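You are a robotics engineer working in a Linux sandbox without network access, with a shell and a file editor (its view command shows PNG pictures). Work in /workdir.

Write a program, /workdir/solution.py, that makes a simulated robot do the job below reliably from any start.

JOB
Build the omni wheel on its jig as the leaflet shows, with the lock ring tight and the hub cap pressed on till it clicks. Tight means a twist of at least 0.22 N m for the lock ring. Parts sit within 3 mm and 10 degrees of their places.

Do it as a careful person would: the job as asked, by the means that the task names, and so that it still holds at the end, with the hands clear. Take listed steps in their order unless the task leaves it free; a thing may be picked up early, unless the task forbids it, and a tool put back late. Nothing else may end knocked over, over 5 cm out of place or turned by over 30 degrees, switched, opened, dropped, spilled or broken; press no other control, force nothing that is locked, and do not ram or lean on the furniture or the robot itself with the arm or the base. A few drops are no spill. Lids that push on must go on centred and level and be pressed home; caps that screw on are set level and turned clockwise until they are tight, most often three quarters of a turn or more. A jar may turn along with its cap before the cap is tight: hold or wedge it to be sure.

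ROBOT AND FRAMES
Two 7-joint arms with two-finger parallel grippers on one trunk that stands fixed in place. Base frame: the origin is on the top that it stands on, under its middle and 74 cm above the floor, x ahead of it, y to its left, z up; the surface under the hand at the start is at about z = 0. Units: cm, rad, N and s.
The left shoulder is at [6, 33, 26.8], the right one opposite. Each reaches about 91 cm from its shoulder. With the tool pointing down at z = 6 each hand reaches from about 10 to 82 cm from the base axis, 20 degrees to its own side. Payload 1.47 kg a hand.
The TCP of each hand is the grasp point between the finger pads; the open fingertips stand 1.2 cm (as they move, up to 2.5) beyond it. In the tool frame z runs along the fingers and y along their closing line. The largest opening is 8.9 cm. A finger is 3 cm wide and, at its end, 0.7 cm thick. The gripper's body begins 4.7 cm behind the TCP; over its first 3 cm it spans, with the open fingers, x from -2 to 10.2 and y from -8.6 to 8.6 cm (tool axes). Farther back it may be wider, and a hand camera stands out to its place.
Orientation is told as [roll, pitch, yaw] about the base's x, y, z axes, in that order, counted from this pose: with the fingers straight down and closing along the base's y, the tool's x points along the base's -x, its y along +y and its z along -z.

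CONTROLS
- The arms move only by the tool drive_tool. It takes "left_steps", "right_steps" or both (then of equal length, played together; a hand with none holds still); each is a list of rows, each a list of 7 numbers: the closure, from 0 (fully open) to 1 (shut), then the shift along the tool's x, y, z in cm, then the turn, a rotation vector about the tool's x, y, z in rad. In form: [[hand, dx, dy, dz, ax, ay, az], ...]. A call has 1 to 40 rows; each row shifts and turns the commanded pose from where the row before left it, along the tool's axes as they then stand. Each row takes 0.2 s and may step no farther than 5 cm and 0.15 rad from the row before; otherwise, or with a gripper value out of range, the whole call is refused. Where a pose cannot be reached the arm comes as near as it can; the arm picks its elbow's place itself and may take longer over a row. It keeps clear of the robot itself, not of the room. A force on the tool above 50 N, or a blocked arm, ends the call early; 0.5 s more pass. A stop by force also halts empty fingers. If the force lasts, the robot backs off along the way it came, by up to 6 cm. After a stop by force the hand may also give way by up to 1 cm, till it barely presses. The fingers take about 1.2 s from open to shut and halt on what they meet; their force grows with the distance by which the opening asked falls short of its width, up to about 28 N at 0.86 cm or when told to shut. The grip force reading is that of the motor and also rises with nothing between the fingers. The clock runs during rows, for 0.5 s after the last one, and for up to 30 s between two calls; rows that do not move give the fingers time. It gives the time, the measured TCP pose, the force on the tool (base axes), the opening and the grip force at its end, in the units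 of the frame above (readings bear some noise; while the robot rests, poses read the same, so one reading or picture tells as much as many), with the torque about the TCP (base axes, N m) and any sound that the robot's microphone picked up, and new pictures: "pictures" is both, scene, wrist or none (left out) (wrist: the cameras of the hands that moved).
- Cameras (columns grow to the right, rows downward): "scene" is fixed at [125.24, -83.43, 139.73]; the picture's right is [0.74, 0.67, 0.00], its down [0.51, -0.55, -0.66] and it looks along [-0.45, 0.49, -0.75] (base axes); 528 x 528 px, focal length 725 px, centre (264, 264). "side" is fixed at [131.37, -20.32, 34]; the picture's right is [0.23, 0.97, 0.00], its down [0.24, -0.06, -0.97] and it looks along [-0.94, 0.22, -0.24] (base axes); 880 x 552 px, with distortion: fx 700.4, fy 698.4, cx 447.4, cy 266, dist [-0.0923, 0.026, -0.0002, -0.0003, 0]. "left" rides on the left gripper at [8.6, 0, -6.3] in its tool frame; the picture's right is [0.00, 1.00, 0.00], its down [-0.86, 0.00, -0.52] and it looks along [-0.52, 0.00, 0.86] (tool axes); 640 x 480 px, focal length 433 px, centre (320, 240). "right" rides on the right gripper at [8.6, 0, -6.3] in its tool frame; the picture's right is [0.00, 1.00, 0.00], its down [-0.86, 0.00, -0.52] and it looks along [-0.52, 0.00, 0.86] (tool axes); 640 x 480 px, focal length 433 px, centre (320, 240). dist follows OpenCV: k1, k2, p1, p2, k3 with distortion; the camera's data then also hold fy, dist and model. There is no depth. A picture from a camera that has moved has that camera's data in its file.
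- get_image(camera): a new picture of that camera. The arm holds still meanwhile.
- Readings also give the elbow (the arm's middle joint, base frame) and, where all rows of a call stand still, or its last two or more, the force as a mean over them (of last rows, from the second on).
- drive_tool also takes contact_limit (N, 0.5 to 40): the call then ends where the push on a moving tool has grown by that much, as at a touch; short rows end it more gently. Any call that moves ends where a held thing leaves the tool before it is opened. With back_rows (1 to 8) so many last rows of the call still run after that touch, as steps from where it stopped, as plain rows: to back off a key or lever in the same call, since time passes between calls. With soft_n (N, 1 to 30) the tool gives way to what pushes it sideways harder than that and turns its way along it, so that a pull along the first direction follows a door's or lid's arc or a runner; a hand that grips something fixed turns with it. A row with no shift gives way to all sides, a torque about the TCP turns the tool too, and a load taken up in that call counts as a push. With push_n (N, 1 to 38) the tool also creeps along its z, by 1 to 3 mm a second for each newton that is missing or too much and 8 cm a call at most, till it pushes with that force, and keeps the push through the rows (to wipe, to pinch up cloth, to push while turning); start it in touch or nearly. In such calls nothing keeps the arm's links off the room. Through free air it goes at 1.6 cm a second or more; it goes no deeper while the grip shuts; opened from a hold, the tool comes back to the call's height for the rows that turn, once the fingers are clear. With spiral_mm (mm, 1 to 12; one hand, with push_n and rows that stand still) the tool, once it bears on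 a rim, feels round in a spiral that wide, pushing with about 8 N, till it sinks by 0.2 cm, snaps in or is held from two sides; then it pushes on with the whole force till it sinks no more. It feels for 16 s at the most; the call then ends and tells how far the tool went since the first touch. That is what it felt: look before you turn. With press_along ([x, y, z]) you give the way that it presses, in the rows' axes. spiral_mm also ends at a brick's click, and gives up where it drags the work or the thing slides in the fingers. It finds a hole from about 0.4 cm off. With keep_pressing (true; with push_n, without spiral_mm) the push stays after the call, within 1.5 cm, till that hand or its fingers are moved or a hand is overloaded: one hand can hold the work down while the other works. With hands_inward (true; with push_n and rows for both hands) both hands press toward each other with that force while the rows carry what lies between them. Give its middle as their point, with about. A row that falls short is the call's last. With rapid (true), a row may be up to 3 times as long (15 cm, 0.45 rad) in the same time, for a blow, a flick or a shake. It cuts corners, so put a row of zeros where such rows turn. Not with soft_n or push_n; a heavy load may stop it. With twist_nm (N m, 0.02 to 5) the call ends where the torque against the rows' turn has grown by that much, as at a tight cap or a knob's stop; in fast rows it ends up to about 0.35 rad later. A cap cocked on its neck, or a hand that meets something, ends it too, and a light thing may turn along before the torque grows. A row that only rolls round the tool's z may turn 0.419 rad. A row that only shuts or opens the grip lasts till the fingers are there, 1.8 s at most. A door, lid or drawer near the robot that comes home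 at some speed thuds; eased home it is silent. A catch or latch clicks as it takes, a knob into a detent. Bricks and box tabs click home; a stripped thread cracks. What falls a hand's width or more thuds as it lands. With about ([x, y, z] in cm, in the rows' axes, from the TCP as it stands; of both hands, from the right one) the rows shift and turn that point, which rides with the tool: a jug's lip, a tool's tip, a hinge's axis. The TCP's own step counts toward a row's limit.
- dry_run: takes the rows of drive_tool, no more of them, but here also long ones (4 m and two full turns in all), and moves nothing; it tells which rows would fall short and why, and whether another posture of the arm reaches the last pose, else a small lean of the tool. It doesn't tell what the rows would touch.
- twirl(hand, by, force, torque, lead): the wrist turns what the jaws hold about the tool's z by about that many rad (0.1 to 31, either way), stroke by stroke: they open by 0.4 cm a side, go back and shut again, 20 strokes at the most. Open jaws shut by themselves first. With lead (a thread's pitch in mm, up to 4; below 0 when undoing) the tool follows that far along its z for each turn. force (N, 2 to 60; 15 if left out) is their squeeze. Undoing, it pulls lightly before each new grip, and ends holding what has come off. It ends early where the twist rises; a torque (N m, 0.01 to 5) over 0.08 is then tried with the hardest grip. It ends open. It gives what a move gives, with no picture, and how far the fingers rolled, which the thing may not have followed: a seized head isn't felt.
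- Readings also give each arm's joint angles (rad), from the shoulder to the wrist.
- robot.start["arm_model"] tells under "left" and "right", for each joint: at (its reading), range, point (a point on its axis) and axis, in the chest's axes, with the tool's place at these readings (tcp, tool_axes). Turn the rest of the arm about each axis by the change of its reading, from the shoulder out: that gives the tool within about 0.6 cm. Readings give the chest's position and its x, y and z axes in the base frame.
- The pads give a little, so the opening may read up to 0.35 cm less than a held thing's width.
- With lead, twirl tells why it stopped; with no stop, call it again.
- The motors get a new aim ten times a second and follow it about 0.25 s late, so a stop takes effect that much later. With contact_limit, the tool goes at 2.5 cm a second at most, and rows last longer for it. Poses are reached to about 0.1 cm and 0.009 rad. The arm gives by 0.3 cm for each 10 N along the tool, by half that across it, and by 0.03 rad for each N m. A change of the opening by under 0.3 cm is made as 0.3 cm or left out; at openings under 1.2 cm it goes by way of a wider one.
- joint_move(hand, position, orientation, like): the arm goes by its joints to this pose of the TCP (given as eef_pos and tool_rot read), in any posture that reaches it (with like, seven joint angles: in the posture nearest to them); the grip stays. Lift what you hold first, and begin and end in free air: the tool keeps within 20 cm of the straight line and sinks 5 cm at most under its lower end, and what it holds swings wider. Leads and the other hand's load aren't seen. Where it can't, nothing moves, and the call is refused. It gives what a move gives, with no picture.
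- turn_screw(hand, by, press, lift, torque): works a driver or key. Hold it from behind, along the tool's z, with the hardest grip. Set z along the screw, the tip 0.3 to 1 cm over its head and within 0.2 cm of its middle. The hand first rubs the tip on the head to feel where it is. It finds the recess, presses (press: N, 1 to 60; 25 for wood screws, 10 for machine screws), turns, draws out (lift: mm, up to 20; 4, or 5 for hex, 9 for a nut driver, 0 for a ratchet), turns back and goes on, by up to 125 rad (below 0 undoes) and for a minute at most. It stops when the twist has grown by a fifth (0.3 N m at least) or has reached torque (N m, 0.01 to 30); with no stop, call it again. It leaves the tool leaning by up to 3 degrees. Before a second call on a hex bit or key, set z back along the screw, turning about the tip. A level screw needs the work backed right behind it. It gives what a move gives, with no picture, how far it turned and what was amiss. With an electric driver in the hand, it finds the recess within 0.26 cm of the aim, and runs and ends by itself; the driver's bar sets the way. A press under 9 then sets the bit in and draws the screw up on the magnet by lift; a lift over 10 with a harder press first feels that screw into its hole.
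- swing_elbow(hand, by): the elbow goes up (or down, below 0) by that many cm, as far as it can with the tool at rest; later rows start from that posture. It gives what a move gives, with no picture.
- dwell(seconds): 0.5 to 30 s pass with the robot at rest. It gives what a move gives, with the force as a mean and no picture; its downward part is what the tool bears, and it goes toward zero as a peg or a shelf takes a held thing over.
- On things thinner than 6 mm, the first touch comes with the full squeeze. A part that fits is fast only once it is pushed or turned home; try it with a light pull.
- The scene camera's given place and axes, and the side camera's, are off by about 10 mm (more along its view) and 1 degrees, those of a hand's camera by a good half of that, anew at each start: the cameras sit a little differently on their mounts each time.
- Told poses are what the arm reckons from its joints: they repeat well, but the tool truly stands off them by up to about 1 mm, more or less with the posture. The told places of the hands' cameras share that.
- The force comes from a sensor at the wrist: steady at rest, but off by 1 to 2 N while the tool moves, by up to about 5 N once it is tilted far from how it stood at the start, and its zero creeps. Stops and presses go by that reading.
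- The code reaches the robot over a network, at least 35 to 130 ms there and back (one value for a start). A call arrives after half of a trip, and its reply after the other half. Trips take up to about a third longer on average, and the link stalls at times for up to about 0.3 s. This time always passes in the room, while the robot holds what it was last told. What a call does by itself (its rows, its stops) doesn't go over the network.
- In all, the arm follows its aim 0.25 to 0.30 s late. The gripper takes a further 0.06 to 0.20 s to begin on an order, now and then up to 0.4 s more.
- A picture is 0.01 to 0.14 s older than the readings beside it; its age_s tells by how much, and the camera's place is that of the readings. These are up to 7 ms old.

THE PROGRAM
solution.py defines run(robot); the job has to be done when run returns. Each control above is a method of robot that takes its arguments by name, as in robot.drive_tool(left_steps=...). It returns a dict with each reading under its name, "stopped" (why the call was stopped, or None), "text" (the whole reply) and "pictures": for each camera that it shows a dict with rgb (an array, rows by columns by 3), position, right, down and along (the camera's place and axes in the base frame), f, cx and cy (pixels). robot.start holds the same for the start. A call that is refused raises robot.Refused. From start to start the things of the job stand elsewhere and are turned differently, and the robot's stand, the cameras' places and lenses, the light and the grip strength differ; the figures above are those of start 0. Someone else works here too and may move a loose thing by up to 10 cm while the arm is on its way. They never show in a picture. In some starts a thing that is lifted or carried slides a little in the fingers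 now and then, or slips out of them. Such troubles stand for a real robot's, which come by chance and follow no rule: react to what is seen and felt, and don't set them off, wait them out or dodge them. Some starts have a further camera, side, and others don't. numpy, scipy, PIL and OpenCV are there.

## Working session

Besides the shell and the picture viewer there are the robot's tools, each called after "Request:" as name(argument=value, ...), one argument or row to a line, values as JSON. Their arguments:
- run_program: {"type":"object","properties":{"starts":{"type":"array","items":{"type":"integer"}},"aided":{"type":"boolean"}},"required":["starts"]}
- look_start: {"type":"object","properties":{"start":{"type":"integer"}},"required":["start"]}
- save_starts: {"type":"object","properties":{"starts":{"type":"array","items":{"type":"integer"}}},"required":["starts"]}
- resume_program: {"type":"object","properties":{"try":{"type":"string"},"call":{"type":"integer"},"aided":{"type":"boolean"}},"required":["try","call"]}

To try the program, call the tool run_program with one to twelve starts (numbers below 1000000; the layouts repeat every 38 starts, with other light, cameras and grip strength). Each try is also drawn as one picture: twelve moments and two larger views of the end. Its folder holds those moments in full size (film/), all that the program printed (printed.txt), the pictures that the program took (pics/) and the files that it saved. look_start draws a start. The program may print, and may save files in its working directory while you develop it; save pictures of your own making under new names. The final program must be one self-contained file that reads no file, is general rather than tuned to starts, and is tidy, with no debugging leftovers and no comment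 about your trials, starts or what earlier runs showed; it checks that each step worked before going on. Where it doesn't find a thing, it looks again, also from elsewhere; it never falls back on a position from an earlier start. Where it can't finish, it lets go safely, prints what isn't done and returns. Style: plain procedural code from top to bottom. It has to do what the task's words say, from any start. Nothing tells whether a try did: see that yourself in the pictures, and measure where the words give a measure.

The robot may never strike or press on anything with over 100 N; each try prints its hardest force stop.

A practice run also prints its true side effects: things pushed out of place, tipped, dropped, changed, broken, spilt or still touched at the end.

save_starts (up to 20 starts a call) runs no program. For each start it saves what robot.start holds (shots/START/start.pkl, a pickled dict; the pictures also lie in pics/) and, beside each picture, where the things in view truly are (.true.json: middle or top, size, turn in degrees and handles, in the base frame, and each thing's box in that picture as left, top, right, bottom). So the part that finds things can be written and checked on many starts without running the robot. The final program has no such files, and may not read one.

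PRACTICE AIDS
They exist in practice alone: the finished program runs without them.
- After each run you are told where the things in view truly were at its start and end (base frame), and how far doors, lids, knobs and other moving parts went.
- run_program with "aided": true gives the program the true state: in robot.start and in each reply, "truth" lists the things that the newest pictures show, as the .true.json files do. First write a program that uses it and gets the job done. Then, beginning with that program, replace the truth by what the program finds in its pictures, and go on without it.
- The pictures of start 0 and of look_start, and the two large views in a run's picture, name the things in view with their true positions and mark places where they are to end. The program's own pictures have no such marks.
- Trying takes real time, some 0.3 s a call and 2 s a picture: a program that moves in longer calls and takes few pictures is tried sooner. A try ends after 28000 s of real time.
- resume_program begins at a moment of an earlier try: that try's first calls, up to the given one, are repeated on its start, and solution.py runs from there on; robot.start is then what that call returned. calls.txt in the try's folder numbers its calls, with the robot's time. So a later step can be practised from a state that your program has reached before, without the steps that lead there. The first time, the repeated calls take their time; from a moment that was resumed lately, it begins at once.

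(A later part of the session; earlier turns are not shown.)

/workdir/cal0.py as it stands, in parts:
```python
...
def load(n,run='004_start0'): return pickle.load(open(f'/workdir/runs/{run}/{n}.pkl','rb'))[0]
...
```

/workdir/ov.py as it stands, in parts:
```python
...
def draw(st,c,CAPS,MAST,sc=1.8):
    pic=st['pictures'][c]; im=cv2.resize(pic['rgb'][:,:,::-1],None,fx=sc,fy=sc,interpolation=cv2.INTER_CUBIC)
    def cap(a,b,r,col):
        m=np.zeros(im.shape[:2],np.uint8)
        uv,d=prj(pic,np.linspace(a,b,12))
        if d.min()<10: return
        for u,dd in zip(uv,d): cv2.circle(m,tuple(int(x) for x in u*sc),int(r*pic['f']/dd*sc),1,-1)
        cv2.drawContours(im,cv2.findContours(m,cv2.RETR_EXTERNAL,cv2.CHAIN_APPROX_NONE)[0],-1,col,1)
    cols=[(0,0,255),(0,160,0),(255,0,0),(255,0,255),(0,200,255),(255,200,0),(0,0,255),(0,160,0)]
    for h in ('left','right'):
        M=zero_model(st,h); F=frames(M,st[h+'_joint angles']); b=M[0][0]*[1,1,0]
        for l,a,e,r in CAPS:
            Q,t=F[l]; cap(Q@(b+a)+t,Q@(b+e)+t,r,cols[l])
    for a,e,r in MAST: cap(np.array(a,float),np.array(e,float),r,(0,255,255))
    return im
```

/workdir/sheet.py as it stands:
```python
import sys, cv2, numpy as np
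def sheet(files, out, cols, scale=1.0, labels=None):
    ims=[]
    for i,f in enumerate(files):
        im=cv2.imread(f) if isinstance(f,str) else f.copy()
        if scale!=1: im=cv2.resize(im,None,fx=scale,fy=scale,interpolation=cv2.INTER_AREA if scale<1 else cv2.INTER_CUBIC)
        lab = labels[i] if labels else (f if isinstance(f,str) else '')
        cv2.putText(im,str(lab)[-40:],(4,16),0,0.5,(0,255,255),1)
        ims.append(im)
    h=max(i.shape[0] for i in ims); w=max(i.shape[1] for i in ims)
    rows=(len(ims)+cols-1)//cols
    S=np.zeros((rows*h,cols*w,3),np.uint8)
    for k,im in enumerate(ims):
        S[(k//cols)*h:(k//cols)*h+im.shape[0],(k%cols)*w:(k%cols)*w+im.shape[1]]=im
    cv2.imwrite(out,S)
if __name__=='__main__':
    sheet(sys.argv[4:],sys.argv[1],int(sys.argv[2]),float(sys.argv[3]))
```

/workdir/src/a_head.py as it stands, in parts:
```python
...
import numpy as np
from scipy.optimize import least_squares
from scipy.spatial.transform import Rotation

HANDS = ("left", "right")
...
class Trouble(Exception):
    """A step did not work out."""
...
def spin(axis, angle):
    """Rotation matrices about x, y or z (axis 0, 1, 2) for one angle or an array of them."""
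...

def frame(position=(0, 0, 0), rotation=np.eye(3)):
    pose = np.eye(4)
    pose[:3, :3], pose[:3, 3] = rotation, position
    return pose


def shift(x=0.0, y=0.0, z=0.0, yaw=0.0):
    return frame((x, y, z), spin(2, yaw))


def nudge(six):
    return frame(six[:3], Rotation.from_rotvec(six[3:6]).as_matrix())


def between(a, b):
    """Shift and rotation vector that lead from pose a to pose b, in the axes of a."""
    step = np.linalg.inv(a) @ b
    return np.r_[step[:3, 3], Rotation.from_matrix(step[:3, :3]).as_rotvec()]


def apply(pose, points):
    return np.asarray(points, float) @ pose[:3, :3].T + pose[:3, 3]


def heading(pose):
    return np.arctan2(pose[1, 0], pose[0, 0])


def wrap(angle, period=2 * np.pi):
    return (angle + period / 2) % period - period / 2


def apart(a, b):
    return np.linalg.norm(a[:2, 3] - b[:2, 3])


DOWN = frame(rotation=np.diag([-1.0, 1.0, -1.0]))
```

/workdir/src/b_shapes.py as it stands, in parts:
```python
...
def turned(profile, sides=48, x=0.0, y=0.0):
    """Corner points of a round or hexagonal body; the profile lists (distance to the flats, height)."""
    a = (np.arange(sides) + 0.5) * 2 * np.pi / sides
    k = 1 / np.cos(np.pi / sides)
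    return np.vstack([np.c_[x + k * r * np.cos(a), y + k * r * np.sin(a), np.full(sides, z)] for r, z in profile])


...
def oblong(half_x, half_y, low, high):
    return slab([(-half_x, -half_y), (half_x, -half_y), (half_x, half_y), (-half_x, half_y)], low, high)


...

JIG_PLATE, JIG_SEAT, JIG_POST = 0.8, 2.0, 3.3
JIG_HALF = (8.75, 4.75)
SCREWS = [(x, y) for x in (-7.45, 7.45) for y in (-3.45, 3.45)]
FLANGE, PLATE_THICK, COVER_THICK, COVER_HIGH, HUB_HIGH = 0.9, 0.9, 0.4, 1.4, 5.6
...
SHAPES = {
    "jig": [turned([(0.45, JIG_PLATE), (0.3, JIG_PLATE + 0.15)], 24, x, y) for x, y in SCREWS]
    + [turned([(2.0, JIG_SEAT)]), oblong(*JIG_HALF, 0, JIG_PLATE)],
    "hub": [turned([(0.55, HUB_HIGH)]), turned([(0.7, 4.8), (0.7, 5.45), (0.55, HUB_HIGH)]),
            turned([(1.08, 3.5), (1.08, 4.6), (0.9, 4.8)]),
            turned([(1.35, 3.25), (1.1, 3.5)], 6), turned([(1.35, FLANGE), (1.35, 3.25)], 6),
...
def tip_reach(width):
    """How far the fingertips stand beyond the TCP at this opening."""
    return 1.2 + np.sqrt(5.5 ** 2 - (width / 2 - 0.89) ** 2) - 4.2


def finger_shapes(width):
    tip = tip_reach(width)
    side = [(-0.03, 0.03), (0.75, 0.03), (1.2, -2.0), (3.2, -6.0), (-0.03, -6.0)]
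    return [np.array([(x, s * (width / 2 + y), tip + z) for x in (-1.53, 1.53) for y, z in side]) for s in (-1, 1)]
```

View /tmp/a.png

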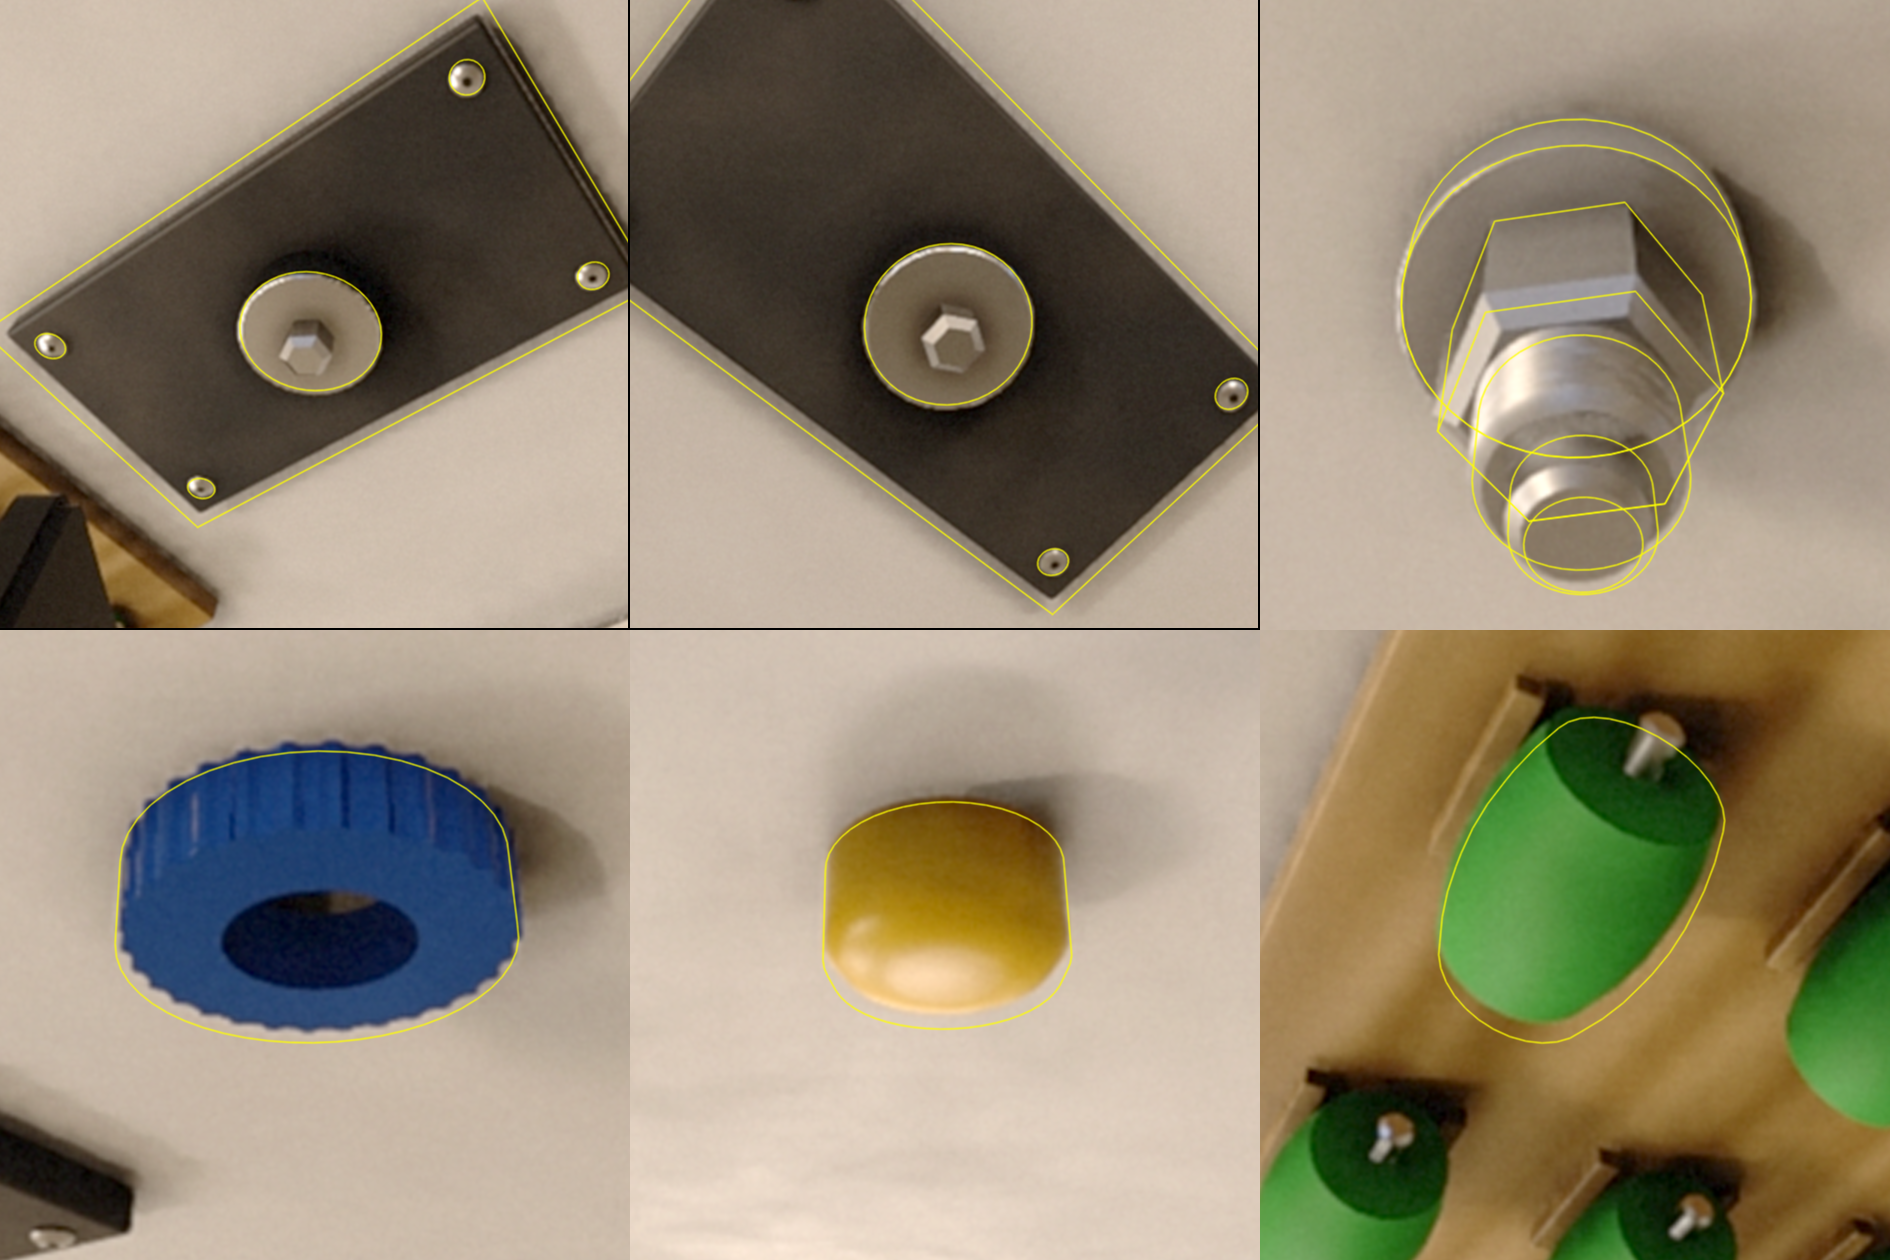

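```bash
cd /workdir; cat > src/c_vision.py <<'E'
# ---------------------------------------------------------------- pictures

MOUNT = {None: np.zeros(6), "left": np.zeros(6), "right": np.zeros(6)}  # how each camera sits off its told place
EDGE = {"red": 0.04, "green": 0.04, "blue": 0.04, "yellow": 0.04, "black": 0.04, "metal": 0.02}  # faintest edge that counts


def camera(shot):
    return shot["camera"] @ nudge(MOUNT[shot["hand"]])


def project(shot, points, pose=None):
    """Pixels of points given in the base frame; what is out of the lens's reach lands far outside the picture."""
    pose = camera(shot) if pose is None else pose
    local = (points - pose[:3, 3]) @ pose[:3, :3]
    xy = local[..., :2] / np.maximum(local[..., 2:], 0.5)
    r2 = np.minimum((xy ** 2).sum(-1, keepdims=True), 1.5)
    return xy * (1 + shot["dist"][0] * r2 + shot["dist"][1] * r2 ** 2) * shot["focal"] + shot["centre"]


def sample(image, uv, outside=0.0):
    uv = np.clip(uv, -999, 9999).astype(np.float32)
    return cv2.remap(image, uv[..., 0], uv[..., 1], cv2.INTER_LINEAR, borderValue=outside)


def paint(mask, uv):
    corners = np.round(np.clip(uv, -4000, 4000) * 8).astype(np.int32)
    cv2.fillConvexPoly(mask, cv2.convexHull(corners), 1, shift=3)


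def tint(shot, colour):
    """How much each pixel looks like this colour, judged against the light grey table."""
    if colour not in shot:
        rgb = shot["rgb"].astype(np.float32)
        some = rgb[::4, ::4].reshape(-1, 3) + 1
        pale = some[some.min(1) / some.max(1) >= np.percentile(some.min(1) / some.max(1), 40)]
        pale = pale[pale.sum(1) >= 0.6 * np.percentile(pale.sum(1), 90)]
        r, g, b = np.moveaxis(cv2.GaussianBlur(rgb, (0, 0), 0.7) / np.median(pale, 0), 2, 0)
        grey = 0.3 * r + 0.5 * g + 0.2 * b
        shot["red"] = (r - np.maximum(g, b)) / (r + 0.15)
        shot["green"] = (g - np.maximum(r, b)) / (g + 0.15)
        shot["blue"] = (b - np.maximum(r, 0.8 * g)) / (b + 0.15)
        shot["yellow"] = (np.minimum(r, 1.2 * g) - b) / (np.minimum(r, 1.2 * g) + 0.15)
        shot["black"] = -np.log(grey + 0.25)
        shot["metal"] = grey
    return shot[colour]


def outline(shot, kind, pose, screens=()):
    """Points on the part's visible edges (in its own frame) and the outward normals there (in the picture)."""
    eye = camera(shot)
    layered = kind in ("jig", "hub")
    hidden, body = shot["hidden"].copy(), np.zeros_like(shot["hidden"])
    for screen in screens:
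        paint(hidden, project(shot, screen, eye))
    flat = [project(shot, apply(pose, piece), eye) for piece in SHAPES[kind]]
    if not layered:
        for uv in flat:
            paint(body, uv)
    points, normals = [], []
    for piece, uv in zip(SHAPES[kind], flat):
        a = cv2.convexHull(uv.astype(np.float32), returnPoints=False).ravel()
        b = np.roll(a, -1)
        length = np.linalg.norm(uv[b] - uv[a], axis=1) + 1e-9
        ends = np.cumsum(length)
        at = np.arange(1.0, ends[-1], max(3.0, ends[-1] / 200))
        i = np.searchsorted(ends, at)
        t = 1 - ((ends[i] - at) / length[i])[:, None]
        here = uv[a[i]] + t * (uv[b[i]] - uv[a[i]])
        out = ((uv[b] - uv[a]) / length[:, None])[i] @ [[0, -1], [1, 0]]
        out *= np.sign(((here - uv[a].mean(0)) * out).sum(1))[:, None]
        if len(at):
            near = here[:, None] + out[:, None] * np.array([-3, 0, 2, 3.5])[:, None]
            seen = (sample(hidden, near, 1).max(1) == 0) & (sample(body, near)[:, 0 if layered else 2:].max(1) == 0)
            points.append((piece[a[i]] + t * (piece[b[i]] - piece[a[i]]))[seen])
            normals.append(out[seen])
        if layered:
            paint(body, uv)
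    return np.vstack(points + [np.zeros((0, 3))]), np.vstack(normals + [np.zeros((0, 2))])


def edges(shot, kind, pose, span, screens=()):
    """For each outline point: where the picture's edge lies within span pixels of it, and whether there is one."""
    points, normals = outline(shot, kind, pose, screens)
    if len(points) == 0:
        return points, normals, np.zeros((0, 2)), np.zeros(0, bool)
    here = project(shot, apply(pose, points))
    steps = np.arange(-span - 1, span + 1.1, 0.5)
    line = here[:, None] + normals[:, None] * steps[:, None]
    along = (normals @ [[0, 1], [-1, 0]])[:, None]
    image = tint(shot, COLOUR[kind])
    profile = sum(sample(image, line + k * along) for k in (-1, 0, 1)) / 3
    slope = profile[:, :-2] - profile[:, 2:]
    if kind in ("jig", "hub"):
        slope = np.abs(slope)
    slope[sample(shot["hidden"], line[:, 1:-1], 1) > 0] = 0
    peak = (slope[:, 1:-1] >= slope[:, :-2]) & (slope[:, 1:-1] >= slope[:, 2:])
    k = np.argmax(peak * slope[:, 1:-1] * np.exp(-(steps[2:-2] / span) ** 2), 1) + 1
    low, top, high = (slope[np.arange(len(k)), k + d] for d in (-1, 0, 1))
    fine = np.clip((high - low) / np.maximum(2 * (2 * top - low - high), 1e-6), -0.5, 0.5)
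    found = peak.any(1) & (top > EDGE[COLOUR[kind]])
    return points, normals, here + normals * (steps[k + 1] + 0.5 * fine)[:, None], found


def fit(shots, kind, pose, slack, screens=(), spans=(8, 5, 3, 2.5), mount=False):
    """Lays the part's outline on the pictures' edges. Gives the pose and the share of the outline that agrees.

    slack is how far the pose may be off in each of its six freedoms; with mount, the camera's seat is fitted too.
    """
    hand = shots[0]["hand"]
    scale = np.r_[slack, np.array([0.6, 0.6, 0.6, 0.02, 0.02, 0.02]) * mount]
    free = np.flatnonzero(scale)
    value, seat = np.zeros(12), MOUNT[hand].copy()
    for span in spans:
        seen = [edges(shot, kind, pose @ nudge(value), span, screens) for shot in shots]
        found = np.concatenate([s[3] for s in seen])
        if found.sum() < 12:
            return pose, 0.0

        def misses(v):
            at, off = pose @ nudge(v), nudge(seat + v[6:])
            return np.concatenate([((project(shot, apply(at, p), shot["camera"] @ off) - target) * n).sum(1)
                                   for shot, (p, n, target, _) in zip(shots, seen)])

        miss = misses(value)
        jacobian = np.stack([(misses(value + 1e-4 * np.eye(12)[i]) - miss) / 1e-4 for i in free], 1) * scale[free]
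        step = np.zeros(len(free))
        for _ in range(6):
            weight = found / (1 + ((miss + jacobian @ step) / (0.25 * span)) ** 2)
            step = -np.linalg.solve(jacobian.T * weight @ jacobian + np.eye(len(free)),
                                    jacobian.T * weight @ miss + value[free] / scale[free])
        value[free] += step * scale[free]
        MOUNT[hand] = seat + value[6:]
    return pose @ nudge(value), float(np.mean(found & (np.abs(misses(value)) < 1.2)))


def snap(shot, kind, pose, reach, turn, screens=()):
    """The pose within this reach and turn at which the part's outline covers the most edges."""
    image = cv2.GaussianBlur(tint(shot, COLOUR[kind]), (0, 0), 1.2)
    slopes = [cv2.Sobel(image, cv2.CV_32F, *d, scale=1 / 8) for d in ((1, 0), (0, 1))]
    steps = np.arange(-reach, reach + 1e-6, 0.1)
    moves = np.stack(np.meshgrid(steps, steps, [0.0]), -1).reshape(-1, 3)
    best = (-1.0, pose)
    for angle in np.arange(-turn, turn + 1e-6, 0.04):
        at = pose @ shift(yaw=angle)
        points, normals = (x[::2] for x in outline(shot, kind, at, screens))
        if len(points) < 10:
            continue
        uv = project(shot, apply(at, points) + moves[:, None])
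        slope = -(sample(slopes[0], uv) * normals[:, 0] + sample(slopes[1], uv) * normals[:, 1])
        slope = np.abs(slope) if kind in ("jig", "hub") else slope
        score = np.clip(slope / EDGE[COLOUR[kind]], 0, 1.5).mean(1)
        if score.max() > best[0]:
            best = (score.max(), shift(*moves[score.argmax()]) @ at)
    return best[1]


E
cat > dev.py <<'E'
import glob,pickle,json
for _f in sorted(glob.glob('/workdir/src/*.py')): exec(compile(open(_f).read(),_f,'exec'))
from sheet import sheet
np.set_printoptions(precision=3,suppress=True,linewidth=170)
def old_shot(pic,hand,width=8.88):
    cam=frame(pic['position'],Rotation.from_matrix(np.c_[pic['right'],pic['down'],pic['along']]).as_matrix())
    s=dict(rgb=pic['rgb'],camera=cam,hand=hand,focal=np.array([pic['f'],pic.get('fy',pic['f'])]),centre=np.array([pic['cx'],pic['cy']])-.5,dist=pic.get('dist',[0,0]))
    s['hidden']=np.zeros(pic['rgb'].shape[:2],np.uint8)
    if hand: s['hidden'][320:,:175]=1; s['hidden'][320:,480:]=1
    return s
def overlay(shot,items,sc=2,half=None,screens=(),gam=.7):
    im=cv2.resize(((shot['rgb'][:,:,::-1]/255.)**gam*280).clip(0,255).astype(np.uint8),None,fx=sc,fy=sc,interpolation=cv2.INTER_CUBIC)
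    for kind,pose in items:
        p,n,t,f=edges(shot,kind,pose,2.5,screens)
        if len(p)==0: continue
        uv=project(shot,apply(pose,p))
        for a,b,ok in zip(uv,t,f):
            cv2.circle(im,tuple((((a+.5)*sc-.5)*16).astype(int)),14,(0,255,255) if ok and np.linalg.norm(a-b)<1.2 else (255,0,255),-1,cv2.LINE_AA,4)
    if half:
        u,v=(project(shot,apply(items[0][1],[[0,0,1.]]))[0]*sc); im=cv2.getRectSubPix(im,(int(2*half*sc),)*2,(float(u),float(v)))
    return im
E
python3 - <<'E'
from dev import *
import dev, cal0
S=lambda n: old_shot(cal0.load(n),'right')
MOUNT['right']=np.load('c0.npy')
shots=[S(f'jig{i}') for i in range(8)]
def jig(d):
    hx,hy,zp,sx,sy,sr,zs,rb=d
    return [turned([(sr, zp), (sr*.6, zp + 0.17)], 24, x, y) for x in (-sx,sx) for y in (-sy,sy)]+[turned([(rb, zs)]), oblong(hx,hy,0,zp)]
for freef in (0,1):
  d=np.array([8.5,4.5,.8,7.45,3.45,.43,2.0,2.0]); v=np.r_[49.99,6.45,0,0,0,-.011,np.load('c0.npy'),0,d]
  for span in (6,4,3,2.5,2.5):
    SHAPES['jig']=jig(v[13:]); MOUNT['right']=v[6:12]; P=nudge(v[:6])
    for s in shots: s['focal']=np.array([433.1,433.1])*(1+v[12])
    E=[edges(s,'jig',P,span) for s in shots]; d0=v[13:].copy()
    def morph(p,d):
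        p=p.copy(); hx,hy,zp,sx,sy,sr,zs,rb=d/d0
        pl=(np.abs(p[:,0])>d0[0]-.01)|(np.abs(p[:,1])>d0[1]-.01); bo=p[:,2]>1.5; sc=~pl&~bo
        p[pl]*=[hx,hy,zp]; p[bo]*=[rb,rb,zs]
        c=np.sign(p[sc,:2])*d0[3:5]; p[sc,:2]=(p[sc,:2]-c)*sr+c*[sx,sy]; p[sc,2]+=d[2]-d0[2]
        return p
    def res(v):
        o=[]
        for s,(p,n,t,f) in zip(shots,E):
            s['focal']=np.array([433.1,433.1])*(1+v[12]*freef)
            o.append(((project(s,apply(nudge(v[:6]),morph(p,v[13:])),s['camera']@nudge(v[6:12]))-t)*n).sum(1)[f])
        return np.concatenate(o+[[v[12]*(1 if freef else 1000)]])
    r=least_squares(res,v,loss='cauchy',f_scale=.5); v=r.x
  print(v[:6],v[6:12],v[12],v[13:],np.median(np.abs(r.fun)),r.cost)
  if not freef: np.save('c1.npy',v[6:12])
E
```

```text
[49.948  6.439 -0.101 -0.01   0.005 -0.017] [-0.09   0.064 -0.431 -0.003 -0.006  0.024] -2.808037569567227e-22 [8.484 4.468 0.893 7.447 3.429 0.426 2.386 2.035] 0.3609682103800307 256.35399499017205
[49.983  6.422 -0.084 -0.009  0.004 -0.018] [-0.095  0.073 -0.405 -0.003 -0.006  0.024] -0.012400767439889037 [8.587 4.52  0.867 7.514 3.465 0.429 2.392 2.054] 0.3483554784134667 245.3725843458768
```

```bash
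cd /workdir; python3 - <<'E'
s=open('src/a_head.py').read()
s=s.replace("from scipy.optimize import least_squares\n","from scipy.sparse.csgraph import dijkstra\nfrom scipy.spatial.distance import cdist\n")
open('src/a_head.py','w').write(s)
s=open('src/b_shapes.py').read()
s=s.replace("JIG_PLATE, JIG_SEAT, JIG_POST = 0.8, 2.0, 3.3","JIG_PLATE, JIG_SEAT, JIG_POST = 0.8, 2.3, 3.5").replace("JIG_HALF = (8.75, 4.75)","JIG_HALF = (8.5, 4.5)").replace("(0.45, JIG_PLATE), (0.3, JIG_PLATE + 0.15)","(0.43, JIG_PLATE), (0.26, JIG_PLATE + 0.17)").replace("[turned([(2.0, JIG_SEAT)])","[turned([(2.03, JIG_SEAT)])")
open('src/b_shapes.py','w').write(s)
E
cat > src/d_arms.py <<'E'
# ---------------------------------------------------------------- the arms and what they must keep clear of

SIDE = {"left": -1.0, "right": 1.0}  # the left arm is the mirror image of the right one
OTHER = {"left": "right", "right": "left"}
SHOULDER = np.array([6.0, -33.0, 26.8])
UPPER, FORE, WRIST = np.array([5.25, 0, 29.3]), np.array([-7.75, 0, 34.25]), np.array([-7.6, 0, 24.68])
LIMITS = np.array([(-3.05, 3.05), (-2.02, 2.05), (-3.05, 3.05), (-0.05, 3.15), (-3.05, 3.05), (-1.65, 3.1), (-3.05, 3.05)])
FLIP = np.diag([-1.0, -1.0, 1.0])
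OPEN = 8.88
EYE = frame((8.6, 0, -6.3), spin(1, -0.543) @ spin(2, np.pi / 2))

# (link, from, to, radius); links 0 to 3 count from the shoulder, 4 and 5 from the elbow, 6 from the wrist, 7 from the TCP
LINKS = [(0, (0, 0, -24), (0, 0, -12), 5.2), (1, (0, 0, -8), (0, 0, 0), 5.2), (1, (0, 4, 0), (0, 4, 0), 5.2),
         (2, (0, 8, 0), (0, 7, 13), 5.2), (2, (0, 2, 14), (0, 0, 19), 5.0),
         (3, (1, 0, 23), (5.25, 0, 29.3), 5.0), (3, (5.25, 3, 29.3), (5.25, -4, 29.3), 5.0),
         (4, (0, -7, 0), (-7.75, -6, 10), 4.8), (4, (-7.75, -2, 11), (-7.75, 0, 17), 4.6),
         (5, (-7.75, 0, 21), (-7.75, 6, 34.25), 4.4), (5, (-7.75, 0, 34.25), (-7.75, 0, 34.25), 4.4),
         (6, (-4, 0, 0), (-4, 0, 0), 4.2), (6, (-7.6, 0, 0), (-7.6, 0, 9), 4.3),
         (7, (0, 0, -12), (0, 0, -12), 4.4), (7, (0, -3, -8.3), (0, 3, -8.3), 3.8),
         (7, (0, -6.6, -5.6), (0, -5.4, -2.5), 2.1), (7, (0, 6.6, -5.6), (0, 5.4, -2.5), 2.1),
         (7, (5.5, 0, -10), (8.6, 0, -7.0), 2.3)]
MAST = [((0, 0, 1), (0, 0, 5), 5.0), ((-9, 0, 11), (5, 0, 10), 3.5), ((-1, 0, 10), (-16.5, 0, 70), 2.8),
        ((-16.5, 0, 73), (-9, 0, 80), 6.5)]

NOW = {}  # the robot, its last reading, and for each hand its closure and what it holds
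ROOM = {}  # name: faces of a convex obstacle, as rows of outward normal and offset


def beads(start, end, radius):
    """A row of balls (x, y, z, radius) that stands in for a capsule."""
    count = int(np.ceil(np.linalg.norm(np.subtract(end, start)) / radius)) + 1
    return np.c_[np.linspace(start, end, count), np.full(count, radius)]


ARM_BALLS = np.vstack([beads(*link[1:]) for link in LINKS])
ARM_LINK = np.concatenate([np.full(len(beads(*link[1:])), link[0]) for link in LINKS])
MAST_BALLS = np.vstack([beads(*part) for part in MAST])


def mirror(hand):
    return np.diag([1.0, SIDE[hand], 1.0])


def chain(q):
    """Axes and origins of the right arm's links for rows of joint angles; the last of them is the tool."""
    axes = [np.broadcast_to(np.eye(3), (len(q), 3, 3))]
    for joint in range(7):
        axes.append(axes[-1] @ spin(1 if joint % 2 else 2, q[:, joint]))
    axes[7] = axes[7] @ FLIP
    shoulder = np.broadcast_to(SHOULDER, (len(q), 3))
    elbow = shoulder + axes[3] @ UPPER
    wrist = elbow + axes[4] @ FORE
    return np.stack(axes, 1), np.stack([shoulder] * 4 + [elbow] * 2 + [wrist, wrist + axes[6] @ WRIST], 1)


def tool_at(hand, q):
    axes, origins = chain(np.array([q]))
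    return frame(mirror(hand) @ origins[0, 7], mirror(hand) @ axes[0, 7] @ mirror(hand))


def arm_balls(hand, q, extra=np.zeros((0, 4))):
    """The arm's balls for rows of joint angles; extra balls ride with the tool."""
    axes, origins = chain(np.atleast_2d(q))
    balls = np.vstack([ARM_BALLS, extra * [1, SIDE[hand], 1, 1]])
    link = np.r_[ARM_LINK, np.full(len(extra), 7)]
    centres = (np.einsum("nbij,bj->nbi", axes[:, link], balls[:, :3]) + origins[:, link]) @ mirror(hand)
    return centres, balls[:, 3], link


def solve(hand, pose, rolls):
    """Joint angles that reach the pose, nan where none do; rolls are turns of the last joint off its plainest angle."""
    tool = mirror(hand) @ pose[:3, :3] @ mirror(hand) @ FLIP
    reach = mirror(hand) @ pose[:3, 3] - SHOULDER
    seen = reach @ tool
    q7 = np.tile(wrap(rolls - np.arctan2(-seen[1], -seen[0])), 4)
    swing, lean = np.repeat([1, 1, -1, -1], len(rolls)), np.repeat([1, -1, 1, -1], len(rolls))
    r6 = tool @ spin(2, -q7)
    line = reach - r6 @ WRIST
    far = np.linalg.norm(line, axis=1)
    line /= far[:, None]
    with np.errstate(invalid="ignore", divide="ignore"):
        bend = np.arccos((far ** 2 - UPPER @ UPPER - FORE @ FORE) / (2 * np.linalg.norm(UPPER) * np.linalg.norm(FORE)))
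        q4 = bend + np.arctan2(UPPER[0], UPPER[2]) - np.arctan2(FORE[0], FORE[2])
        flat = UPPER + spin(1, q4) @ FORE
        slant = np.arctan2(flat[:, 0], flat[:, 2])
        skew = (line * r6[:, :, 1]).sum(1)
        across = (r6[:, :, 1] - skew[:, None] * line) / np.sqrt(1 - skew ** 2)[:, None]
        part = -skew / np.sqrt(1 - skew ** 2) / np.tan(q4 - slant)
        below = part[:, None] * across + (swing * np.sqrt(1 - part ** 2))[:, None] * np.cross(line, across)
    r3 = np.stack([below, np.cross(line, below), line], 2) @ spin(1, -slant)
    q2 = lean * np.arccos(np.clip(r3[:, 2, 2], -1, 1))
    q1 = np.arctan2(lean * r3[:, 1, 2], lean * r3[:, 0, 2])
    q3 = np.arctan2(lean * r3[:, 2, 1], -lean * r3[:, 2, 0])
    rest = np.swapaxes(r3 @ spin(1, q4), 1, 2) @ r6
    q5, q6 = np.arctan2(-rest[:, 0, 1], rest[:, 1, 1]), np.arctan2(-rest[:, 2, 0], rest[:, 2, 2])
    return np.c_[q1, q2, q3, q4, q5, q6, q7]


def block(pose, half_x, half_y, height):
    """Faces of a box that stands on the table."""
    normals = np.array([(1, 0, 0), (-1, 0, 0), (0, 1, 0), (0, -1, 0), (0, 0, 1)]) @ spin(2, heading(pose)).T
    return np.c_[normals, normals[:, :2] @ pose[:2, 3] + [half_x, half_x, half_y, half_y, height]]


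def drum(pose, radius, height):
    """Faces of an upright cylinder that stands on the table."""
    return np.vstack([block(pose @ shift(yaw=k * np.pi / 6), radius, radius, height) for k in range(3)])


def gap_to(faces, centres, radii):
    return ((centres @ faces[:, :3].T - faces[:, 3]).max(-1) - radii).min(-1)


def gap_between(centres, radii, balls):
    far = cdist(centres.reshape(-1, 3), balls[:, :3]) - balls[:, 3]
    return (far.min(1).reshape(centres.shape[:2]) - radii).min(1)


def joints(hand):
    return np.array(NOW["reading"][hand + "_joint angles"], float)


def standing(hand, q=None, links=7):
    centres, radii, link = arm_balls(hand, joints(hand) if q is None else q)
    return np.c_[centres[0], radii][link <= links]


def hand_balls(width, load=None):
    """Balls for the fingers at this opening and for a load, given as (kind, pose in the tool's frame)."""
    tip = tip_reach(width)
    balls = [(x, s * (width / 2 + r - 0.1), tip - back, r) for x in (-1.1, 0, 1.1) for s in (-1, 1)
             for back, r in ((0.45, 0.45), (1.4, 0.55), (2.8, 0.8))]
    if load:
        corners = apply(load[1], np.vstack(SHAPES[load[0]]))
        ways = Rotation.random(20, random_state=0).apply((0, 0, 1))
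        balls += [(*corner, 0.3) for corner in corners[np.unique((corners @ ways.T).argmax(0))]]
    return np.array(balls)


def leeway(hand, q, extra, ignore=(), floor=0.0, other_links=7):
    """By how much each row of joint angles clears the room and the robot, beyond the margins that are due."""
    centres, radii, link = arm_balls(hand, q, extra)
    moving = link >= 2
    body, size = centres[:, moving], radii[moving]
    gaps = [(body[..., 2] - size).min(1) - floor, gap_between(body, size, MAST_BALLS) - 0.8,
            gap_between(body, size, standing(OTHER[hand], links=other_links)) - 0.8]
    for name, faces in ROOM.items():
        if name not in ignore:
            gaps.append(gap_to(faces, body, size) - {"leaflet": 2.0, "wall": 0.0}.get(name, 0.2))
    for outer, inner in ((link >= 6, link <= 3), (link == 5, link <= 1)):
        far = np.linalg.norm(centres[:, outer, None] - centres[:, None, inner], axis=3)
        gaps.append((far - radii[outer, None] - radii[inner]).min((1, 2)) - 0.5)
    return np.min(gaps, 0)


def posture(hand, poses, extra, ignore=(), floor=0.0):
    """The most comfortable way to reach all these poses: (cost, joint angles for each), or (inf, None)."""
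    rolls = np.r_[np.arange(-8, 9) * 0.02, np.arange(0.2, 2 * np.pi - 0.19, 0.06)]
    q = np.stack([solve(hand, pose, rolls) for pose in poses], 1)
    inside = np.minimum(q - LIMITS[:, 0], LIMITS[:, 1] - q).min((1, 2))
    q = q[(inside > 0.06) & (np.abs(np.diff(q, axis=1)).max((1, 2), initial=0) < 1.2) & (q[..., 3].min(1) > 0.52)]
    if len(q) == 0:
        return np.inf, None
    inside = np.minimum(q - LIMITS[:, 0], LIMITS[:, 1] - q).min((1, 2))
    cost = (np.abs(q[..., 2]).max(1) + 0.5 * np.abs(q[..., 4]).max(1) + 4 * np.maximum(0.35 - inside, 0)
            + 3 * np.maximum(0.8 - q[..., 3].min(1), 0) + 3 * np.maximum(0.4 - q[..., 5].min(1), 0)
            + 0.06 * np.abs(q[:, 0] - joints(hand)).sum(1))
    order = np.argsort(cost)[:60]
    for some in (order[:4], order[4::2]):
        if len(some) == 0:
            break
        rows = q[some].reshape(-1, 7)
        gap = leeway(hand, rows, extra, ignore, floor, 0).reshape(len(some), -1).min(1)
        wide = leeway(hand, rows, extra[:0], set(ROOM) - {"leaflet", "wall"}, -9, 0).reshape(len(some), -1).min(1)
        total = np.where(gap > 0, cost[some] + 0.5 * np.maximum(3 - wide, 0), np.inf)
        if total.min() < cost[order[0]] + 0.3:
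            break
    return (total.min(), q[some[total.argmin()]]) if np.isfinite(total.min()) else (np.inf, None)


def route(hand, goal, extra):
    """Way points in joint space from where the arm is to the goal, clear of the room and the robot."""
    start = joints(hand)
    floor = HUB_HIGH + 0.7
    least = min(0.3, leeway(hand, np.array([start, goal]), extra, floor=floor).min() - 0.15)
    weights = np.array([1, 1.2, 0.7, 0.8, 0.4, 0.4, 0.15])
    dice = np.random.default_rng(0)

    def free(a, b):
        count = int(np.linalg.norm((b - a) * weights) / 0.025) + 2
        return leeway(hand, np.linspace(a, b, count), extra, floor=floor).min() >= least

    if free(start, goal):
        return [goal]
    for spread in (0.15, 0.35, 0.7):
        nodes = start + dice.uniform(-0.3, 1.3, (260, 1)).clip(0, 1) * (goal - start)
        nodes += dice.normal(0, spread, nodes.shape) * dice.uniform(0.3, 1, (260, 1))
        nodes = nodes.clip(LIMITS[:, 0] + 0.1, LIMITS[:, 1] - 0.1)
        nodes = np.vstack([start, goal, nodes[leeway(hand, nodes, extra, floor=floor) > least + 0.5]])
        length = cdist(nodes * weights, nodes * weights) + 0.2
        good = set()
        for _ in range(400):
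            total, before = dijkstra(length, indices=1, return_predecessors=True)
            if not np.isfinite(total[0]):
                break
            path = [0]
            while path[-1] != 1:
                path.append(before[path[-1]])
            for a, b in zip(path, path[1:]):
                if (a, b) not in good and not free(nodes[a], nodes[b]):
                    length[a, b] = length[b, a] = 0
                    break
                good.add((a, b))
            else:
                return list(nodes[path[1:]])
    raise Trouble(f"no free way for the {hand} arm")


E
cat > src/e_moves.py <<'E'
# ---------------------------------------------------------------- moving and looking

def order(control, **arguments):
    NOW["reading"] = getattr(NOW["robot"], control)(**arguments)
    return NOW["reading"]


def tool(hand):
    reading = NOW["reading"]
    turn = Rotation.from_euler("xyz", reading[hand + "_tool_rot"]).as_matrix()
    return frame(reading[hand + "_eef_pos"], turn) @ DOWN


def opening(hand):
    return NOW["reading"][hand + "_grip_width"]


def rows_to(hand, start, goal, pace):
    move = between(start, goal)
    count = int(max(1, np.ceil(np.linalg.norm(move[:3]) / pace), np.ceil(np.linalg.norm(move[3:]) / 0.13)))
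    steps = [Rotation.from_rotvec(-move[3:] * k / count).apply(move[:3] / count) for k in range(count)]
    return [[float(x) for x in (NOW[hand]["closure"], *step, *move[3:] / count)] for step in steps]


def drive(hand, rows, **options):
    for first in range(0, len(rows), 40):
        if order("drive_tool", **{hand + "_steps": rows[first:first + 40]}, **options)["stopped"]:
            break
    return NOW["reading"]["stopped"]


def glide(hand, goal, pace=3.0, **options):
    """Moves the tool in a straight line; gives the reason if it was stopped."""
    return drive(hand, rows_to(hand, tool(hand), goal, pace), **options)


def set_jaws(hand, width):
    """Opens to this width; 0 shuts with the full force."""
    NOW[hand]["closure"] = float(np.clip(1 - width / OPEN, 0, 1))
    drive(hand, [[NOW[hand]["closure"]] + [0.0] * 6] * 2)


def follow(hand, goal):
    extra = hand_balls(opening(hand), NOW[hand]["load"])
    for point in route(hand, goal, extra):
        start = joints(hand)
        legs = int(np.abs(point - start)[:6].max() / 0.9) + 1
        for q in np.linspace(start, point, legs + 1)[1:]:
            pose = tool_at(hand, q)
            angles = Rotation.from_matrix((pose @ DOWN)[:3, :3]).as_euler("xyz")
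            try:
                order("joint_move", hand=hand, position=pose[:3, 3].tolist(), orientation=angles.tolist(), like=q.tolist())
            except NOW["robot"].Refused as refusal:
                raise Trouble(f"the {hand} arm can't go there: {refusal}")
            if NOW["reading"]["stopped"]:
                raise Trouble(NOW["reading"]["stopped"])


def make_room(hand, postures):
    """Folds the other arm away unless it is well clear of these postures."""
    other = OTHER[hand]
    centres, radii, _ = arm_balls(hand, postures, hand_balls(OPEN))

    def room(q):
        return gap_between(centres, radii, standing(other, q)[ARM_LINK >= 2]).min()

    folds = np.array([(q1, q2, 0, q4, 0, np.pi - q2 - q4, q7) for q1 in np.arange(-2.4, 2.41, 0.2)
                      for q2, q4 in ((-0.45, 1.75), (-0.1, 2.1), (0.25, 2.0)) for q7 in (-1.6, 1.6)])
    if room(joints(other)) > 6:
        return
    folds = folds[leeway(other, folds, hand_balls(OPEN), floor=12) > 1]
    merit = [min(room(q), 14) + 0.1 * min(apart(tool_at(other, q), tool_at(hand, postures[-1])), 70)
             - 0.8 * np.abs(q - joints(other)).sum() for q in folds]
    if len(folds) and room(folds[np.argmax(merit)]) > room(joints(other)) + 1:
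        follow(other, folds[np.argmax(merit)])


def travel(hand, postures):
    """Goes to the first of these postures, with the other arm out of the way of them all."""
    make_room(hand, np.vstack([np.linspace(joints(hand), postures[0], 8), postures]))
    follow(hand, postures[0])


def shot_of(reading, name):
    picture = reading["pictures"][name]
    axes = Rotation.from_matrix(np.c_[picture["right"], picture["down"], picture["along"]]).as_matrix()
    shot = {"rgb": picture["rgb"], "camera": frame(picture["position"], axes), "hand": name if name in HANDS else None,
            "focal": np.array([picture["f"], picture.get("fy", picture["f"])]), "dist": picture.get("dist", (0, 0)),
            "centre": np.array([picture["cx"], picture["cy"]]) - 0.5,
            "hidden": np.zeros(picture["rgb"].shape[:2], np.uint8)}
    eye = camera(shot)
    balls = [MAST_BALLS, *(standing(hand, links=5 if hand == name else 7) for hand in HANDS)]
    balls = np.vstack(balls + [(*(SHOULDER * [1, SIDE[hand], 0]), 7.0) for hand in HANDS])
    ring = turned([(1.0, 0.0)], 16)
    for ball in balls:
        sight = ball[:3] - eye[:3, 3]
        if sight @ eye[:3, 2] > max(ball[3], 0.45 * np.linalg.norm(sight)):
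            facing = Rotation.align_vectors([sight], [(0, 0, 1)])[0]
            paint(shot["hidden"], project(shot, ball[:3] + facing.apply(ring * ball[3] * 1.1), eye))
    for hand in HANDS:
        for finger in finger_shapes(opening(hand)):
            corners = apply(tool(hand), finger)
            if ((corners - eye[:3, 3]) @ eye[:3, 2]).min() > 1:
                paint(shot["hidden"], project(shot, corners, eye))
    return shot


def look(name):
    return shot_of(order("get_image", camera=name), name)


def begin(robot):
    NOW.update(robot=robot, reading=robot.start, **{hand: {"closure": 0.0, "load": None} for hand in HANDS})


E
python3 - <<'E'
from dev import *
import time
class Rb: pass
for s in (0,9,36):
    Rb.start=pickle.load(open(f'shots/{s}/start.pkl','rb')); begin(Rb)
    for h in HANDS:
        T=tool(h); print(h,between(T,tool_at(h,joints(h))), between(T@EYE,shot_of(Rb.start,h)['camera']))
        t=time.time(); c,q=posture(h,[T],hand_balls(8.88)); print(c,q,joints(h),time.time()-t, q is not None and between(T,tool_at(h,q[0])))
T=frame([40,0,10],spin(2,1)@spin(0,.3))@DOWN
q=solve('left',T,np.arange(0,6.28,.3)); q=q[np.isfinite(q).all(1)]; print(len(q),max(np.abs(between(T,tool_at('left',x))).max() for x in q))
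E
```

```text
left [ 0.008 -0.066  0.004 -0.     0.     0.002] [ 0.04  -0.005  0.009  0.     0.     0.   ]
0.4165526064705722 [[ 0.408 -0.339 -0.063  2.272 -0.022  1.208 -2.785]] [ 0.421 -0.339 -0.073  2.272 -0.026  1.208 -2.782] 0.0021178722381591797 [ 0. -0.  0.  0. -0. -0.]
right [-0.051 -0.041 -0.033 -0.002  0.     0.002] [ 0.005 -0.047  0.045  0.001  0.     0.001]
0.4433218838344569 [[ 0.661 -0.333 -0.253  2.112 -0.087  1.352 -2.703]] [ 1.422 -0.531 -0.833  2.094 -0.389  1.433 -2.423] 0.0016317367553710938 [ 0.  0.  0.  0.  0. -0.]
left [-0.034 -0.029  0.046 -0.001 -0.     0.001] [-0.016  0.016  0.006 -0.001  0.     0.001]
0.0334610308416676 [[ 0.698  0.177  0.007  1.722  0.     1.244 -2.432]] [ 0.524  0.182  0.199  1.721 -0.037  1.244 -2.407] 0.0019023418426513672 [ 0. -0.  0. -0.  0.  0.]
right [ 0.026 -0.021 -0.021  0.001 -0.    -0.001] [ 0.01  -0.089 -0.007 -0.001  0.    -0.001]
0.0018059670566306684 [[-1.549 -0.262  0.     1.966  0.     1.438  1.592]] [-1.536 -0.262 -0.012  1.965 -0.003  1.438  1.593] 0.0015807151794433594 [-0.  0.  0. -0.  0. -0.]
left [-0.006  0.03   0.017 -0.002 -0.001 -0.001] [-0.065 -0.026 -0.015 -0.001  0.001  0.   ]
1.0364917147699744 [[ 1.157 -0.39  -0.84   2.189 -0.303  1.234 -2.682]] [ 1.358 -0.499 -0.984  2.18  -0.429  1.281 -2.574] 0.0015070438385009766 [-0.  0. -0. -0. -0. -0.]
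right [ 0.022 -0.012  0.06   0.002  0.002  0.001] [ 0.04  -0.057  0.036  0.    -0.     0.   ]
0.07312001704612202 [[ 0.529 -0.436  0.     2.094  0.     1.484 -2.612]] [ 1.005 -0.473 -0.358  2.091 -0.161  1.501 -2.445] 0.0014691352844238281 [-0.  0.  0.  0.  0.  0.]
36 2.1316282072803006e-14
```

```bash
cd /workdir; df -h /workdir | tail -1; cat > devrun.py <<'E'
import glob,pickle,json,time as _time
for _f in sorted(glob.glob('/workdir/src/*.py')): exec(compile(open(_f).read(),_f,'exec'))
np.set_printoptions(precision=3,suppress=True,linewidth=170)
_look=look; _order=order; _N=[0,0]
def look(name):
    s=_look(name); _N[0]+=1; s['n']=_N[0]
    d={k:v for k,v in s.items() if k not in('rgb','hidden')}
    d['rgb']=cv2.imencode('.png',s['rgb'])[1]; d['hid']=cv2.imencode('.png',s['hidden'])[1]
    d['reading']={k:v for k,v in NOW['reading'].items() if k!='pictures'}; d['mount']=MOUNT[s['hand']].copy(); d['call']=_N[1]
    pickle.dump(d,open(f's{_N[0]:03d}.pkl','wb')); return s
def order(control,**a):
    _N[1]+=1
    try: r=_order(control,**a)
    except NOW['robot'].Refused as e:
        _N[1]-=1; print('  REFUSED',control,e); raise
    t=[l for l in r['text'].split('chest axes')[-1].split('\n')[1:]+r['text'].split('right_elbow')[-1].split('chest position')[0].split('\n')[1:] if l and 'joints allow' not in l and 'stops so far' not in l]
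    if t and control!='get_image': print(f'  [{_N[1]} {control} t={r.get("clock")}]',' | '.join(t)[:400])
    return r
def truth(name,start=False):
    return [t for t in (NOW['robot'].start if start else NOW['reading']).get('truth',[]) if name in t['name']]
def tpose(t): return shift(t['centre'][0],t['centre'][1],t['foot_top_z'][0],np.radians(t['yaw']))
def setroom(leaf,jig):
    global ROOM
    n=np.array([0,-.81,.586]); L=block(leaf,21,9.65,26.5); nn=leaf[:3,:3]@n
    ROOM['leaflet']=np.vstack([L,np.r_[nn,nn@apply(leaf,[0,-9.65,0.5])]])
    y=leaf[:3,1]; ROOM['wall']=np.array([np.r_[-y,-y@leaf[:3,3]-12]])
    ROOM['jig']=block(jig,8.5,4.5,1)
def goto(h,poses,ignore=()):
    c,q=posture(h,poses,hand_balls(opening(h),NOW[h]['load']),ignore)
    assert q is not None
    travel(h,q); return q
E
cat >> dev.py <<'E'
def load(run,n):
    d=pickle.load(open(glob.glob(f'/workdir/runs/{run}*/s{n:03d}.pkl')[0],'rb'))
    d['rgb']=cv2.imdecode(d['rgb'],1); d['hidden']=cv2.imdecode(d['hid'],0); return d
def tool_of(d,h=None):
    h=h or d['hand']; r=d['reading']
    return frame(r[h+'_eef_pos'],Rotation.from_euler('xyz',r[h+'_tool_rot']).as_matrix())@DOWN
E
cat > solution.py <<'E'
exec(open('/workdir/devrun.py').read())
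def run(robot):
    begin(robot); setroom(shift(59.8,34.2),shift(50,6.4))
    t0=_time.time()
    for h in ('right','left'):
        az=0.73 if h=='right' else -0.54
        for z,yaws in ((20,(-2.3,-.8,.8,2.3)),(12,(2.3,.8,-.8,-2.3))):
            for y in yaws:
                T=shift(50,6.4,z,az+np.pi+y)@DOWN
                goto(h,[T]); print(h,between(tool(h),T)); s=look(h); print('   cam',between(tool(h)@EYE,s['camera']), between(tool(h),tool_at(h,joints(h))))
        for T in (shift(50,6.4,28,az+np.pi+1)@DOWN, shift(50,6.4,13,az+np.pi+1)@shift(-6)@DOWN,shift(50,6.4,13,az+np.pi+1)@shift(6)@DOWN):
            glide(h,T); print(h,between(tool(h),T)); look(h)
        glide(h,shift(50,-10,13,az+np.pi+1)@DOWN)
        for w in (7,4.6,2.7,0,OPEN):
            set_jaws(h,w); print(w,opening(h),NOW['reading']['clock']); look(h)
    # arm pictures
    follow('left',np.array([0.2,-0.3,0,2.0,0,1.44,-2]))
    T=frame([40,22,42],spin(2,-np.pi/2)@spin(1,-1.0))@DOWN
    goto('left',[T])
    for q in ([0,0.3,0,1.5,0,1.34,0],[0,0.0,0,1.5,0,1.64,1.57],[1.2,-0.5,0,2.,0,1.64,0],[-1.57,0,0,1.9,0,1.24,0]):
        try: follow('right',np.array(q,float))
        except Trouble as e: print(e)
        look('left'); look('scene'); look('side')
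    print('real',_time.time()-t0)
E
```

```text
/dev/vda        252G  1.7G   80G   3% /
```

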